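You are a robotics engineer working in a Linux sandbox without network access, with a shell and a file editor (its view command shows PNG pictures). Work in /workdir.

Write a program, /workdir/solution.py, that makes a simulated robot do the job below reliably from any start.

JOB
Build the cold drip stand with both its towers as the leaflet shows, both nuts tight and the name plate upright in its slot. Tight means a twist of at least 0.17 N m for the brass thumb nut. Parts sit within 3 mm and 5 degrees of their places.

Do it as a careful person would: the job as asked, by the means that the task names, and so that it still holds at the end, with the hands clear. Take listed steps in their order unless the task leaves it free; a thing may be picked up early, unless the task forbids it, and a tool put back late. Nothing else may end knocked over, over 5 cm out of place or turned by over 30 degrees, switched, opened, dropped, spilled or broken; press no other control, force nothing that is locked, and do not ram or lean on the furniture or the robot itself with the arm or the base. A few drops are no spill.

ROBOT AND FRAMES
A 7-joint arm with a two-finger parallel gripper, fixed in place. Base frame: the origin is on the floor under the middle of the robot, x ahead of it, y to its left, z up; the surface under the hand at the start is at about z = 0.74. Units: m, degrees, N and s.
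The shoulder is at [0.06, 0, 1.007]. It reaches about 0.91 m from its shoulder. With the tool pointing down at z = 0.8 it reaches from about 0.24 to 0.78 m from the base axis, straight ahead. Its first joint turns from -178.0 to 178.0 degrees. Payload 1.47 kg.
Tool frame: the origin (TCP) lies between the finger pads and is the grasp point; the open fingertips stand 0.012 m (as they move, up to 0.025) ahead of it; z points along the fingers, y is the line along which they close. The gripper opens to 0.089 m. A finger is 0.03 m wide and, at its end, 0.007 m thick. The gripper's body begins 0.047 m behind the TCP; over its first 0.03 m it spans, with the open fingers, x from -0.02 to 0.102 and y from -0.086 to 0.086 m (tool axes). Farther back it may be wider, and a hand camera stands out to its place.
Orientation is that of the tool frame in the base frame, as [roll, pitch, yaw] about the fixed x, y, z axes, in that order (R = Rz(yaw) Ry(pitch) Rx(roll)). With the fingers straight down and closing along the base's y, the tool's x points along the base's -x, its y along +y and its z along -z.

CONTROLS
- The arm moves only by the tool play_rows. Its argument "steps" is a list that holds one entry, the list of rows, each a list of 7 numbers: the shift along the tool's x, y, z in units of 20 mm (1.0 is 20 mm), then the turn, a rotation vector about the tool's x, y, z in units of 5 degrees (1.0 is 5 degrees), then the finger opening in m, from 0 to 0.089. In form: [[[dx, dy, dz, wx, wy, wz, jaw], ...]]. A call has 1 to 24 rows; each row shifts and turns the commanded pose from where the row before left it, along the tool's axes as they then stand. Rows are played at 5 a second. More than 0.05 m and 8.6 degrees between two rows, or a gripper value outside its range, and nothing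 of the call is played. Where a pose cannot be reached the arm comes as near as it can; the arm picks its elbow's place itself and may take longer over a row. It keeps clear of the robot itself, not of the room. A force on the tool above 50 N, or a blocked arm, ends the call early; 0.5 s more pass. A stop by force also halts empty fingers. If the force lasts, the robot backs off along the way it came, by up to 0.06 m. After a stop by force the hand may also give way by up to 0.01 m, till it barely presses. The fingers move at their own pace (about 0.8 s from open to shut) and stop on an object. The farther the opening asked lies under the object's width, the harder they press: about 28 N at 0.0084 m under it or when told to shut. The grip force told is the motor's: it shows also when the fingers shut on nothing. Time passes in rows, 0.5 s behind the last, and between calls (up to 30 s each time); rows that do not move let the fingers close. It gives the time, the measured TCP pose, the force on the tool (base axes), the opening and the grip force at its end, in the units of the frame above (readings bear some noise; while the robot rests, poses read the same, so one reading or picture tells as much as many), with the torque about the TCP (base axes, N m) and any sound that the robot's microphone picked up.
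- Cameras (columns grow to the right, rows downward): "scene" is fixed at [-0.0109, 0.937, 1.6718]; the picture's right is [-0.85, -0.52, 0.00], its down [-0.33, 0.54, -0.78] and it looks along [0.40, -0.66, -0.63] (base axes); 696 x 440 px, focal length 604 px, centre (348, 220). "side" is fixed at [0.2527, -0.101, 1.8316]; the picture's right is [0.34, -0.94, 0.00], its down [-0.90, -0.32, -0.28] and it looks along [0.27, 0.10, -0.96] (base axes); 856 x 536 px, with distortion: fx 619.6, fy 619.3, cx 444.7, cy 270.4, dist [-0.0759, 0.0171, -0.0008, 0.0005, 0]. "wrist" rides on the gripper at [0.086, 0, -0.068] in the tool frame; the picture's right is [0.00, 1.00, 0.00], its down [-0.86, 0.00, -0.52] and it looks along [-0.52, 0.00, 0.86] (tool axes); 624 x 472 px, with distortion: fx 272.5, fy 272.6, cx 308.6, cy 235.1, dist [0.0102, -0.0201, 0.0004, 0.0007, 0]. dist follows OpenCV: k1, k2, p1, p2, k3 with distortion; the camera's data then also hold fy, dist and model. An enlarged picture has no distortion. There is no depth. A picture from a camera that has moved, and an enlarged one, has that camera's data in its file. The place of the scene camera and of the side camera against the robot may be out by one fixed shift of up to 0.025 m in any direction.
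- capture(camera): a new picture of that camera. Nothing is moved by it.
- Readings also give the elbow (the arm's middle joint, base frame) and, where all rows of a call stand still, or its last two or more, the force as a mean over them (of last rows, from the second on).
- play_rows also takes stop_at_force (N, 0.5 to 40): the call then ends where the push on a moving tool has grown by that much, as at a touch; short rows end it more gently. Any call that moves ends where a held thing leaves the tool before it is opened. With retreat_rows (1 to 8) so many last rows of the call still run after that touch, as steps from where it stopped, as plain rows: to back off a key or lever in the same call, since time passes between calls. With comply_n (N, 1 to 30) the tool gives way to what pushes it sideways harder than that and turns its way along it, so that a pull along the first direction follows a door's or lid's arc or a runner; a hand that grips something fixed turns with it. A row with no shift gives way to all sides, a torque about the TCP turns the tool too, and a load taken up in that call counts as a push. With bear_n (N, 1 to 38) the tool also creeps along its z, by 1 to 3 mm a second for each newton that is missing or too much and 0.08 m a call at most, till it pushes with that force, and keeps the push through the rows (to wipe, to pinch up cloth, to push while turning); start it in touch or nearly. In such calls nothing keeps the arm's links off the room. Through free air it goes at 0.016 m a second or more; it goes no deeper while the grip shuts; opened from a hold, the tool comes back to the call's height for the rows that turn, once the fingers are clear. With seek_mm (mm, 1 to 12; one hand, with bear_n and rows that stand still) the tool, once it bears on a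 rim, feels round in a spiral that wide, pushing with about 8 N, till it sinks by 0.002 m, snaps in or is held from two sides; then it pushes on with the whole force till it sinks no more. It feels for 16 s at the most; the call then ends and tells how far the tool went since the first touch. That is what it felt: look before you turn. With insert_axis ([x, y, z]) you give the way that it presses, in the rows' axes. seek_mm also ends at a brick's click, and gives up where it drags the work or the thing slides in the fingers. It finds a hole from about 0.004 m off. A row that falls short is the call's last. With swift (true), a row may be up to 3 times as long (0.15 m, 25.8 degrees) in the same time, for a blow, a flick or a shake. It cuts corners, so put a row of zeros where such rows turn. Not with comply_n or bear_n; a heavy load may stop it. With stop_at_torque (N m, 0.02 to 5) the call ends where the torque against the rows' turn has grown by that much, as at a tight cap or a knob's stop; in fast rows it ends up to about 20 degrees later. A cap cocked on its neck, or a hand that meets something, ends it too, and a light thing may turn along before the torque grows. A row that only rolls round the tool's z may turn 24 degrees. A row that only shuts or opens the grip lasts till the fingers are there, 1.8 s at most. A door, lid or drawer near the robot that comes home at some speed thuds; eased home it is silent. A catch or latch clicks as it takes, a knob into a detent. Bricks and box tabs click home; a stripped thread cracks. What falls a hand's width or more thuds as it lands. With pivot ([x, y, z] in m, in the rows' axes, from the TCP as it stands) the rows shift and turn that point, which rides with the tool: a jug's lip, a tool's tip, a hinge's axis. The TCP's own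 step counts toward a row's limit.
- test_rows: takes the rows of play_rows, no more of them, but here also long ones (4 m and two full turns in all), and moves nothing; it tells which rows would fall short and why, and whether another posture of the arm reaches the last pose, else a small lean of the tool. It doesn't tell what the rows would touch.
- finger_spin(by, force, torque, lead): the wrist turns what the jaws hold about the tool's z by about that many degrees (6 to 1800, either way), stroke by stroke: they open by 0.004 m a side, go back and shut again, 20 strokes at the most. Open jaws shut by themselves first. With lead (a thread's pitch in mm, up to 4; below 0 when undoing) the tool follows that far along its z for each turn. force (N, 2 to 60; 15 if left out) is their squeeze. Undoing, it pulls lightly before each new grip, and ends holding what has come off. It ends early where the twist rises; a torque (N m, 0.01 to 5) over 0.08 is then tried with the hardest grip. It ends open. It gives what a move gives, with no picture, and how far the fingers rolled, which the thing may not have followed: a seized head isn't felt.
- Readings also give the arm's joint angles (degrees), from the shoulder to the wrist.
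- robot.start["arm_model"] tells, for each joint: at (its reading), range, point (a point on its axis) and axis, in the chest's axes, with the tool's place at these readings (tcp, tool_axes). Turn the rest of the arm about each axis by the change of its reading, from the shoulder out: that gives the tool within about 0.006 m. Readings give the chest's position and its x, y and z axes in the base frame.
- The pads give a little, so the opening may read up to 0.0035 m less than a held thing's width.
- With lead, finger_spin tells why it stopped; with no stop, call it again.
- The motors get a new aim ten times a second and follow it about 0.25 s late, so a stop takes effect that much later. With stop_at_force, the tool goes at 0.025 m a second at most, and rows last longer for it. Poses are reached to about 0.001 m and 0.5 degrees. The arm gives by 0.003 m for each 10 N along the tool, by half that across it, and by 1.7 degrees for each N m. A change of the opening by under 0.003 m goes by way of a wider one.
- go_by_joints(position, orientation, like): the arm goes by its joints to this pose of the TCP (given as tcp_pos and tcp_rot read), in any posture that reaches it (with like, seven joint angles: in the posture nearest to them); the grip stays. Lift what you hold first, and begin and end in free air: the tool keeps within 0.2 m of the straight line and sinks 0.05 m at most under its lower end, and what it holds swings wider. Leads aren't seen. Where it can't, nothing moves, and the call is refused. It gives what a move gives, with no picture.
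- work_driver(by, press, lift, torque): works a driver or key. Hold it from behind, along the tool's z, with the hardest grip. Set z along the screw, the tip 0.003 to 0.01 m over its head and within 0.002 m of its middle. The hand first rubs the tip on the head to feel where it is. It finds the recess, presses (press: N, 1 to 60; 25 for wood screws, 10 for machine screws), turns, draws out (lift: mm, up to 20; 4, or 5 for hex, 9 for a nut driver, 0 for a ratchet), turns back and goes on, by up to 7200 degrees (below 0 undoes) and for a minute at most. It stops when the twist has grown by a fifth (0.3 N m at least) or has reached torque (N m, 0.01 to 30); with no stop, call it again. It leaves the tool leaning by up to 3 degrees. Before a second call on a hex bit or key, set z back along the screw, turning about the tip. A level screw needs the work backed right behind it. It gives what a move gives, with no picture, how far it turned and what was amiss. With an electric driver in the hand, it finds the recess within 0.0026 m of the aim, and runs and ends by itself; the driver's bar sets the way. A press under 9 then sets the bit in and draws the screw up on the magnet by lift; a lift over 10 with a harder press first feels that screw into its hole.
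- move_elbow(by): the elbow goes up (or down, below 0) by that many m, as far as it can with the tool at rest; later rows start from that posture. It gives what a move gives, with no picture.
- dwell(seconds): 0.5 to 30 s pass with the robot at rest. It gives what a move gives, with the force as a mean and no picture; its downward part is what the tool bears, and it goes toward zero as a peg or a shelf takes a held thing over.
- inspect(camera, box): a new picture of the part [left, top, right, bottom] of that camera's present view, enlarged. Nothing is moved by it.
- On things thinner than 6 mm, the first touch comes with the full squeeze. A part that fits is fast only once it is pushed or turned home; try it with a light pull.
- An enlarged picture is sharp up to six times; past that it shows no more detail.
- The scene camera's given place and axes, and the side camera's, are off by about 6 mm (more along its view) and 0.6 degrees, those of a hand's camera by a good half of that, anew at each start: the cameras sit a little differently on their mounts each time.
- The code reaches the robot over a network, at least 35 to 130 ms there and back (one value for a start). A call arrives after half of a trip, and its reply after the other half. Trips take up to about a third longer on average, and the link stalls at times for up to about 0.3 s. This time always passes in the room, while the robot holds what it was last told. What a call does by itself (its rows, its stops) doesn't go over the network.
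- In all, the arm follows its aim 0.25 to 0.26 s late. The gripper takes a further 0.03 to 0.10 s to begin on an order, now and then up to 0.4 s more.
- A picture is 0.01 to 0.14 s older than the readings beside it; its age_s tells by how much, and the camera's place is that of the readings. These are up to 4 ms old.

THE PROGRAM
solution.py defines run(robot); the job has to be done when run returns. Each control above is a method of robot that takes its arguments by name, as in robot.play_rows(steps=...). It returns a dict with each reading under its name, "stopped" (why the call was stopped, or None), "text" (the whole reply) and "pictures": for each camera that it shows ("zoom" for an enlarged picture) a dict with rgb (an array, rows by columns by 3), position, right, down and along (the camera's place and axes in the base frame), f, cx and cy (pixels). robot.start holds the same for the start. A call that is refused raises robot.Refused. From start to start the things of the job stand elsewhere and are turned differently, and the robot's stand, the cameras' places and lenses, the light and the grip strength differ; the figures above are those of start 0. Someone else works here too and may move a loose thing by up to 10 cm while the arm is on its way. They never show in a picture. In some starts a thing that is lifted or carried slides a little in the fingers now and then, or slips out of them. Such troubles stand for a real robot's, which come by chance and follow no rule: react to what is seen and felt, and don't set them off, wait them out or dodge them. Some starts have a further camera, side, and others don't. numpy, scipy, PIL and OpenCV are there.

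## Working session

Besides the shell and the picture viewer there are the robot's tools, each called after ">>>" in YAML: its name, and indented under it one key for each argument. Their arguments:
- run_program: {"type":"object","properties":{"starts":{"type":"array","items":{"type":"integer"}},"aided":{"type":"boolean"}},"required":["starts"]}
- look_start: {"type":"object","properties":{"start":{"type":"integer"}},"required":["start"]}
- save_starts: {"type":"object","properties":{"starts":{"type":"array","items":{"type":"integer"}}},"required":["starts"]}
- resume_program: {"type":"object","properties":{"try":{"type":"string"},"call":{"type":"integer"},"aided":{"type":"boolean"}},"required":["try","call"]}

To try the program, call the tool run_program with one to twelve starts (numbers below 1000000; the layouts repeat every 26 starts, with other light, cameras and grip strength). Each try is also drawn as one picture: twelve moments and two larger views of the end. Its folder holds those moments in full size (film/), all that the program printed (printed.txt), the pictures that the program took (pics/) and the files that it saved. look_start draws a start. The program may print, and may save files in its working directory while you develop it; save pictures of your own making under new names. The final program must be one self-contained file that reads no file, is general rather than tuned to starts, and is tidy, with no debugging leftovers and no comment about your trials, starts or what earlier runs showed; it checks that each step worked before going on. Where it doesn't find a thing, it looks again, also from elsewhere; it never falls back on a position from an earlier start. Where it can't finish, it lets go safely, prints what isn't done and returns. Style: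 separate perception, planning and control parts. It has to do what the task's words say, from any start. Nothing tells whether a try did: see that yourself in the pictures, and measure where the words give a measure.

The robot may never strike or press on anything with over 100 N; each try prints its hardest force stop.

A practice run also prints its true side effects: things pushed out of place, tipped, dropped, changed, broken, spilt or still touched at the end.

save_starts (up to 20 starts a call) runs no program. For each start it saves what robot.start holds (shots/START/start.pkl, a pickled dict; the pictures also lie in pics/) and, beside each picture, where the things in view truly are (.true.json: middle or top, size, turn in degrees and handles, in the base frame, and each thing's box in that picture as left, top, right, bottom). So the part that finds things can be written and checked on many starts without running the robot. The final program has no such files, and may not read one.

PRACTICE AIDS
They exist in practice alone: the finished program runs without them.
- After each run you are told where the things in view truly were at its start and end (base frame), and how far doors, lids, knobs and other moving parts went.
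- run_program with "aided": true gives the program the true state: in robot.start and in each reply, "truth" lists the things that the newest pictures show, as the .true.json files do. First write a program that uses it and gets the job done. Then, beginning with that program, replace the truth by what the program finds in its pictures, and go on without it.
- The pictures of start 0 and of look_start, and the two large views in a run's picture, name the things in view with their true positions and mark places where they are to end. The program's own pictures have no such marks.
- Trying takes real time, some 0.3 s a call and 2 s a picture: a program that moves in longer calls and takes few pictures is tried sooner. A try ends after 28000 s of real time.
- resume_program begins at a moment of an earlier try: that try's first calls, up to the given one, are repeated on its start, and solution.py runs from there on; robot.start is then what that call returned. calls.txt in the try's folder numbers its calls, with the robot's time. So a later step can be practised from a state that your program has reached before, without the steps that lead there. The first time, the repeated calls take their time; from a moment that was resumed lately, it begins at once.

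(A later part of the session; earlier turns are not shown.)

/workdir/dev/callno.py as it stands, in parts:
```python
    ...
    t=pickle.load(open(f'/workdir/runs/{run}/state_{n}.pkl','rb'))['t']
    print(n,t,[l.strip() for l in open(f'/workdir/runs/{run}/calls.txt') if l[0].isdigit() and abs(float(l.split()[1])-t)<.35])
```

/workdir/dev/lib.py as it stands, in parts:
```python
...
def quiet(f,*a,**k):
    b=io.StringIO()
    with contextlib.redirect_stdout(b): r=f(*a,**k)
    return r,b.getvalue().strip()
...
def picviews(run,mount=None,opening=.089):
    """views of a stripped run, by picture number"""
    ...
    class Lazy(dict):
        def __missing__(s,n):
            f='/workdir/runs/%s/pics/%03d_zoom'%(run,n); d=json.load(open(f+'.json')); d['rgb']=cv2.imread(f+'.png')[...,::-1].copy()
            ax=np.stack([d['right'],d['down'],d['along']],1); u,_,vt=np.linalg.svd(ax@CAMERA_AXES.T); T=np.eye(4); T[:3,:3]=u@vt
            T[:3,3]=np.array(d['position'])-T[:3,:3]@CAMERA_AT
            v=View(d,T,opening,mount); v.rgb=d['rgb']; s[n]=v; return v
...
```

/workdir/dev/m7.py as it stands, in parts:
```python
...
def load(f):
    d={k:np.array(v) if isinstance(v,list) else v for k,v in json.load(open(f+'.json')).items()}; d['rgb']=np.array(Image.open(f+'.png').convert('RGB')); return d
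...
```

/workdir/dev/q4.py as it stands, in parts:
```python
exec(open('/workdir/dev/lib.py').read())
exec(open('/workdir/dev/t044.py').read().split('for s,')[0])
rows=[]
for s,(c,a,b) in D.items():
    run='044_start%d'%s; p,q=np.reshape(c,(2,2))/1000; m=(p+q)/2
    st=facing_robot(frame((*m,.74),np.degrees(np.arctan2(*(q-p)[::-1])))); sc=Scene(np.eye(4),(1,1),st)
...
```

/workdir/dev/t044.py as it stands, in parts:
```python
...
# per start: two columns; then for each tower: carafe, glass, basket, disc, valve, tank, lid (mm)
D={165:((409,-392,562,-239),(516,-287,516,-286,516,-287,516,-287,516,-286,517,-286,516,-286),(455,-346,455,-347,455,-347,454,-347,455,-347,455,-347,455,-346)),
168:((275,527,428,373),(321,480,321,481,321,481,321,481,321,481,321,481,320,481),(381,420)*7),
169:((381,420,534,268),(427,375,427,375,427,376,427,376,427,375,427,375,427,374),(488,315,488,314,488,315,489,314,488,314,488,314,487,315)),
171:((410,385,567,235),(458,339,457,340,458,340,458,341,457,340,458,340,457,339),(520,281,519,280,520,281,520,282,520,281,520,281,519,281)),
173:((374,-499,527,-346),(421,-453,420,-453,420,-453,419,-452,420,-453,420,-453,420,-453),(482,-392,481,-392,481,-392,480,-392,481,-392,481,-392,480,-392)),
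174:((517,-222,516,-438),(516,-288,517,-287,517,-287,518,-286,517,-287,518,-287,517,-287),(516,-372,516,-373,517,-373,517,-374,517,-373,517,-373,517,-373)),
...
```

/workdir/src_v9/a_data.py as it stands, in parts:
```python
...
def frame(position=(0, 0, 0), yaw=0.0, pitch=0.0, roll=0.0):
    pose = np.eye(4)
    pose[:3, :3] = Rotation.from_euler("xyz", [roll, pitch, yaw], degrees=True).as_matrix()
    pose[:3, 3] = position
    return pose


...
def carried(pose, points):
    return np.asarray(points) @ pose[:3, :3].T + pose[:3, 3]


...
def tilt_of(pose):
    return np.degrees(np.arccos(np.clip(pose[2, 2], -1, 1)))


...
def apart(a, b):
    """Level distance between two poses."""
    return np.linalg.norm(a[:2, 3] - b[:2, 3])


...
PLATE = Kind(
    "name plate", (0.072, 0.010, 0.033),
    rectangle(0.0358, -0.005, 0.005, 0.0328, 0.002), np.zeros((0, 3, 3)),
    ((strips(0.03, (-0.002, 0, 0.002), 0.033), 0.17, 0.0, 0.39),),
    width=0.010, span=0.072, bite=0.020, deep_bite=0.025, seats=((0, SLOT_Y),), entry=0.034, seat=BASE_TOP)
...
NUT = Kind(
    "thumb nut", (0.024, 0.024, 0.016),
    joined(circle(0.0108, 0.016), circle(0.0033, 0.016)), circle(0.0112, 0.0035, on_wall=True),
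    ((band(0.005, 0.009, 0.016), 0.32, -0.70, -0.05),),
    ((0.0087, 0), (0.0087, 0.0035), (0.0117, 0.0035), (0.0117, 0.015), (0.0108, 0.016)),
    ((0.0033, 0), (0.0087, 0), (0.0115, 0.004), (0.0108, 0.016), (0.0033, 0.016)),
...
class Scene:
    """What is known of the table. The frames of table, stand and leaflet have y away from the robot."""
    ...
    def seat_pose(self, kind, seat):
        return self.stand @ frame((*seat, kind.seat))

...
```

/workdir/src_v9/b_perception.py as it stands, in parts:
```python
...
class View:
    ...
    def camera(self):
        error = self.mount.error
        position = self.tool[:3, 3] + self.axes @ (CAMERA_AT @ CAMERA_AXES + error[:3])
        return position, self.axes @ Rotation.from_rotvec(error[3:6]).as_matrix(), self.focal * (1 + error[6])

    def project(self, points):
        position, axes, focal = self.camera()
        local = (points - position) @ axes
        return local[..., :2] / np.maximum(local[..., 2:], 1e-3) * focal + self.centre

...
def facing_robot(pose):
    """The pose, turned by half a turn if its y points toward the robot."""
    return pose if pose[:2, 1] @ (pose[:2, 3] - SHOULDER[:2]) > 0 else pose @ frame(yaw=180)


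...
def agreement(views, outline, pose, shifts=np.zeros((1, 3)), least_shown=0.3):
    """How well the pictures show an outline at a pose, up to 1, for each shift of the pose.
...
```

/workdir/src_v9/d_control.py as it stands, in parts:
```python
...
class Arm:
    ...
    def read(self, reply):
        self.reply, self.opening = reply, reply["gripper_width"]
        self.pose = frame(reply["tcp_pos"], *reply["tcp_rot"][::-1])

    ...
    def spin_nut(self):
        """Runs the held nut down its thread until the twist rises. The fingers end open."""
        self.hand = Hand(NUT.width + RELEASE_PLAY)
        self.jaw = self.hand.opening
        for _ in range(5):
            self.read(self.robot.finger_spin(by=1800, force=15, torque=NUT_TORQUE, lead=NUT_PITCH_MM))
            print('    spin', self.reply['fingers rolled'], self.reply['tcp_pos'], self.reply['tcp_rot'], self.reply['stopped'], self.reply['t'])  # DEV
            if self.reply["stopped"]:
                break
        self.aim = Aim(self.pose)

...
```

View /workdir/pics/a.png

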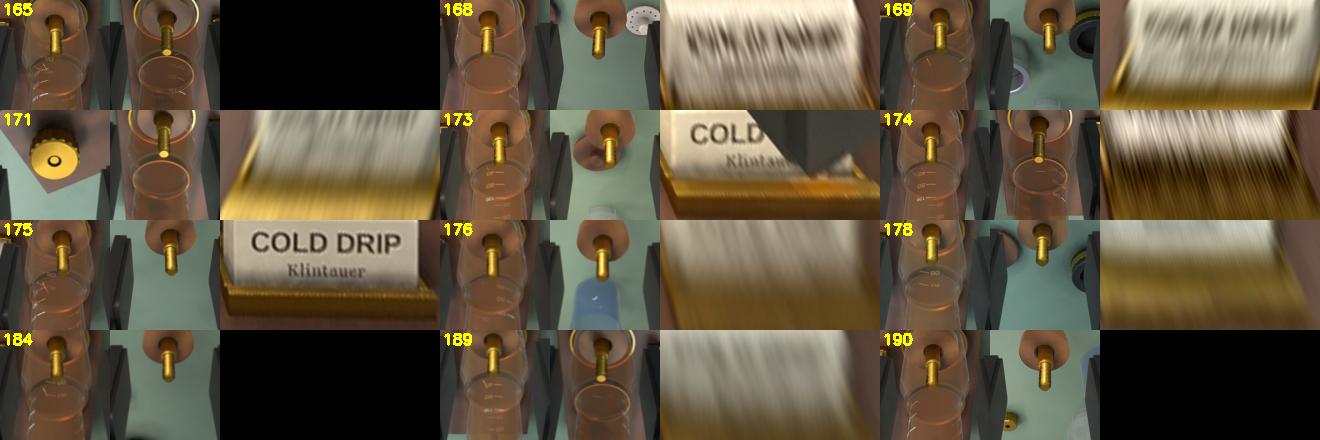

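```bash
cd /workdir; sed -i 's/165:((409,-392,562,-239)/165:((562,-239,409,-392)/' dev/t044.py; python3 dev/t044.py | cut -d';' -f1; cat > dev/q5.py <<'E'
exec(open('/workdir/dev/lib.py').read())
exec(open('/workdir/dev/t044.py').read().split('for s,')[0])
rows=[]; extra=[]
for s,(c,a,b) in D.items():
    run='044_start%d'%s; p,q=np.reshape(c,(2,2))/1000; m=(p+q)/2
    st=facing_robot(frame((*m,.74),np.degrees(np.arctan2(*(q-p)[::-1])))); sc=Scene(np.eye(4),(1,1),st)
    V,nums,mount=picviews(run); k=-1; after=[]; spun=False
    for l in open(f'/workdir/runs/{run}/calls.txt'):
        if 'finger_spin' in l: spun=True
        if 'inspect' in l:
            k+=1
            if spun: after.append(k)
            spun=False
    ims=[]; out=[]
    for k in after[-2:]:
        v=V[nums[k]]; seat=min((sc.seat_pose(NUT,x) for x in NUT.seats),key=lambda P:apart(P,v.tool)); P=carried(seat,(0,0,NUT.height/2))
        f,_=quiet(pose_near,v,NUT,seat); out.append(None if f is None else '%.1f/%.1f/%.0f'%(apart(f,seat)*1000,(f-seat)[2,3]*1000,tilt_of(f)))
        h=int(.026*v.focal/np.linalg.norm(v.camera()[0]-P))
        ims.append(cv2.resize(cv2.getRectSubPix(v.rgb,(2*h,2*h),tuple(map(float,v.project(P)))),(130,130),interpolation=cv2.INTER_AREA))
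    T=sc.seat_pose(PLATE,PLATE.seats[0])
    cand=[n for n in nums[:45] if apart(frame(np.array(json.load(open('/workdir/runs/%s/pics/%03d_zoom.json'%(run,n)))['position'])),T)<.1 and apart(V[n].tool,T)<.004]
    v=V[cand[1]]; P=carried(T,(0,0,.015)); h=int(.045*v.focal/np.linalg.norm(v.camera()[0]-P))
    ims.append(cv2.resize(cv2.getRectSubPix(v.rgb,(2*h,2*h),tuple(map(float,v.project(P)))),(130,130),interpolation=cv2.INTER_AREA))
    print(s,out,end='; ')
    im=np.hstack(ims); cv2.putText(im,str(s),(2,14),0,.5,(255,255,0),2); rows.append(im)
    if s==171:
        k=after[0]
        for j in (k-1,k,k+8,k+9,k+10,after[1]-1):
            im=cv2.resize(V[nums[j]].rgb,(195,147),interpolation=cv2.INTER_AREA); cv2.putText(im,'171 #%d'%nums[j],(2,14),0,.45,(255,255,0),1); extra.append(im)
cv2.imwrite('/workdir/pics/a.png',np.vstack([np.hstack(rows[i:i+3]) for i in range(0,12,3)]+[np.hstack(extra)])[...,::-1])
E
python3 dev/q5.py
```

```text
165 max off 1.9
165 ['2.3/0.0/0', '2.5/0.0/0']; 168 ['4.7/0.0/0', '4.9/0.0/0']; 169 ['2.5/0.0/0', '2.6/0.0/0']; Traceback (most recent call last):
  File "/workdir/dev/q5.py", line 22, in <module>
    v=V[cand[1]]; P=carried(T,(0,0,.015)); h=int(.045*v.focal/np.linalg.norm(v.camera()[0]-P))
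        ~~~~^^^
IndexError: list index out of range
```

View /workdir/pics/a.png

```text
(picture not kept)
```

```bash
cd /workdir; python3 - <<'E'
s=open('dev/q5.py').read()
s=s.replace("V,nums,mount=picviews(run);","V,nums,_=quiet(first_scene,run,s)[0];").replace("apart(V[n].tool,T)<.004","apart(V[n].tool,T)<.009").replace("nums[:45]","nums[11:45]")
s=s.replace("out.append(None if f is None else '%.1f/%.1f/%.0f'%(apart(f,seat)*1000,(f-seat)[2,3]*1000,tilt_of(f)))","out.append(None if f is None else '%.1f/%.2f'%(apart(f,seat)*1000,agreement([v],NUT.outline,f)[0]))")
open('dev/q5.py','w').write(s)
E
timeout 500 python3 dev/q5.py
```

```text
165 ['0.8/0.86', '0.9/0.93']; 168 ['1.1/0.92', '1.1/0.91']; 169 ['1.1/0.83', '0.6/0.92']; 171 ['0.9/0.93', '0.9/0.94']; 173 ['1.1/0.84', '1.2/0.90']; 174 ['1.4/0.92', '1.9/0.88']; 175 ['0.3/0.86', '0.7/0.92']; 176 ['1.3/0.88', '1.9/0.91']; 178 ['0.8/0.84', '0.9/0.83']; 184 ['2.4/0.81', '2.5/0.86']; 189 ['1.6/0.87', '1.6/0.92']; 190 ['1.8/0.84', '2.5/0.93']; 
```

View /workdir/pics/a.png

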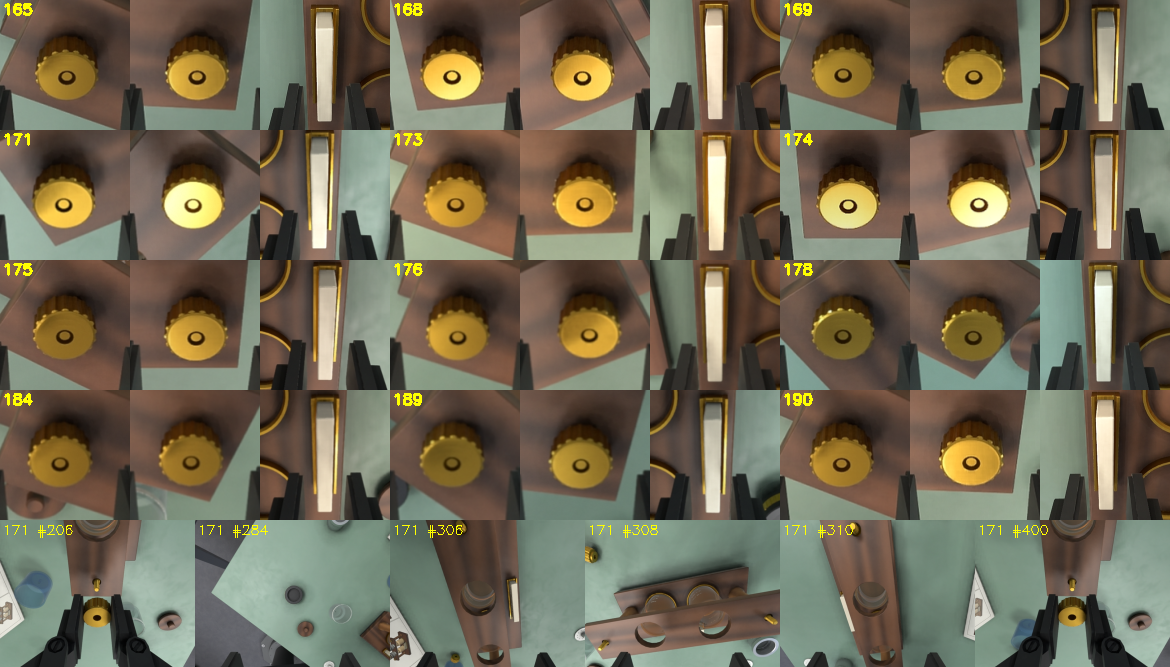

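```bash
cd /workdir; cmp solution.py runs/044_start190/solution.py && echo "identical to the tested file"; grep -n -i -E "\bopen\(|pickle|truth|\bdev\b|dev_|debug|todo|imwrite|start ?[0-9]+|run [0-9]+" solution.py; grep -n "print(" solution.py; cat runs/044_*/printed.txt | sed 's/Looking again: the .* slipped/slipped/' | sort | uniq -c | sort -rn
```

```text
identical to the tested file
2155:                print(f"Looking again: {mishap}.")
2168:            print(f"Stopped: {reason}.")
2170:    print("Not done: " + ", ".join(kind.name for kind, _ in left) if left else "The stand is built.")
     13 slipped out of the fingers.
     12 The stand is built.
      3 Looking again: the carafe isn't where it was.
      3 Looking again: the arm didn't get where it was going (None).
      1 Looking again: the thumb nut isn't where it was.
      1 Looking again: the thumb nut doesn't get tight.
      1 Looking again: the fingers didn't get hold of the thumb nut.
      1 Looking again: the column doesn't sit in its place.
```

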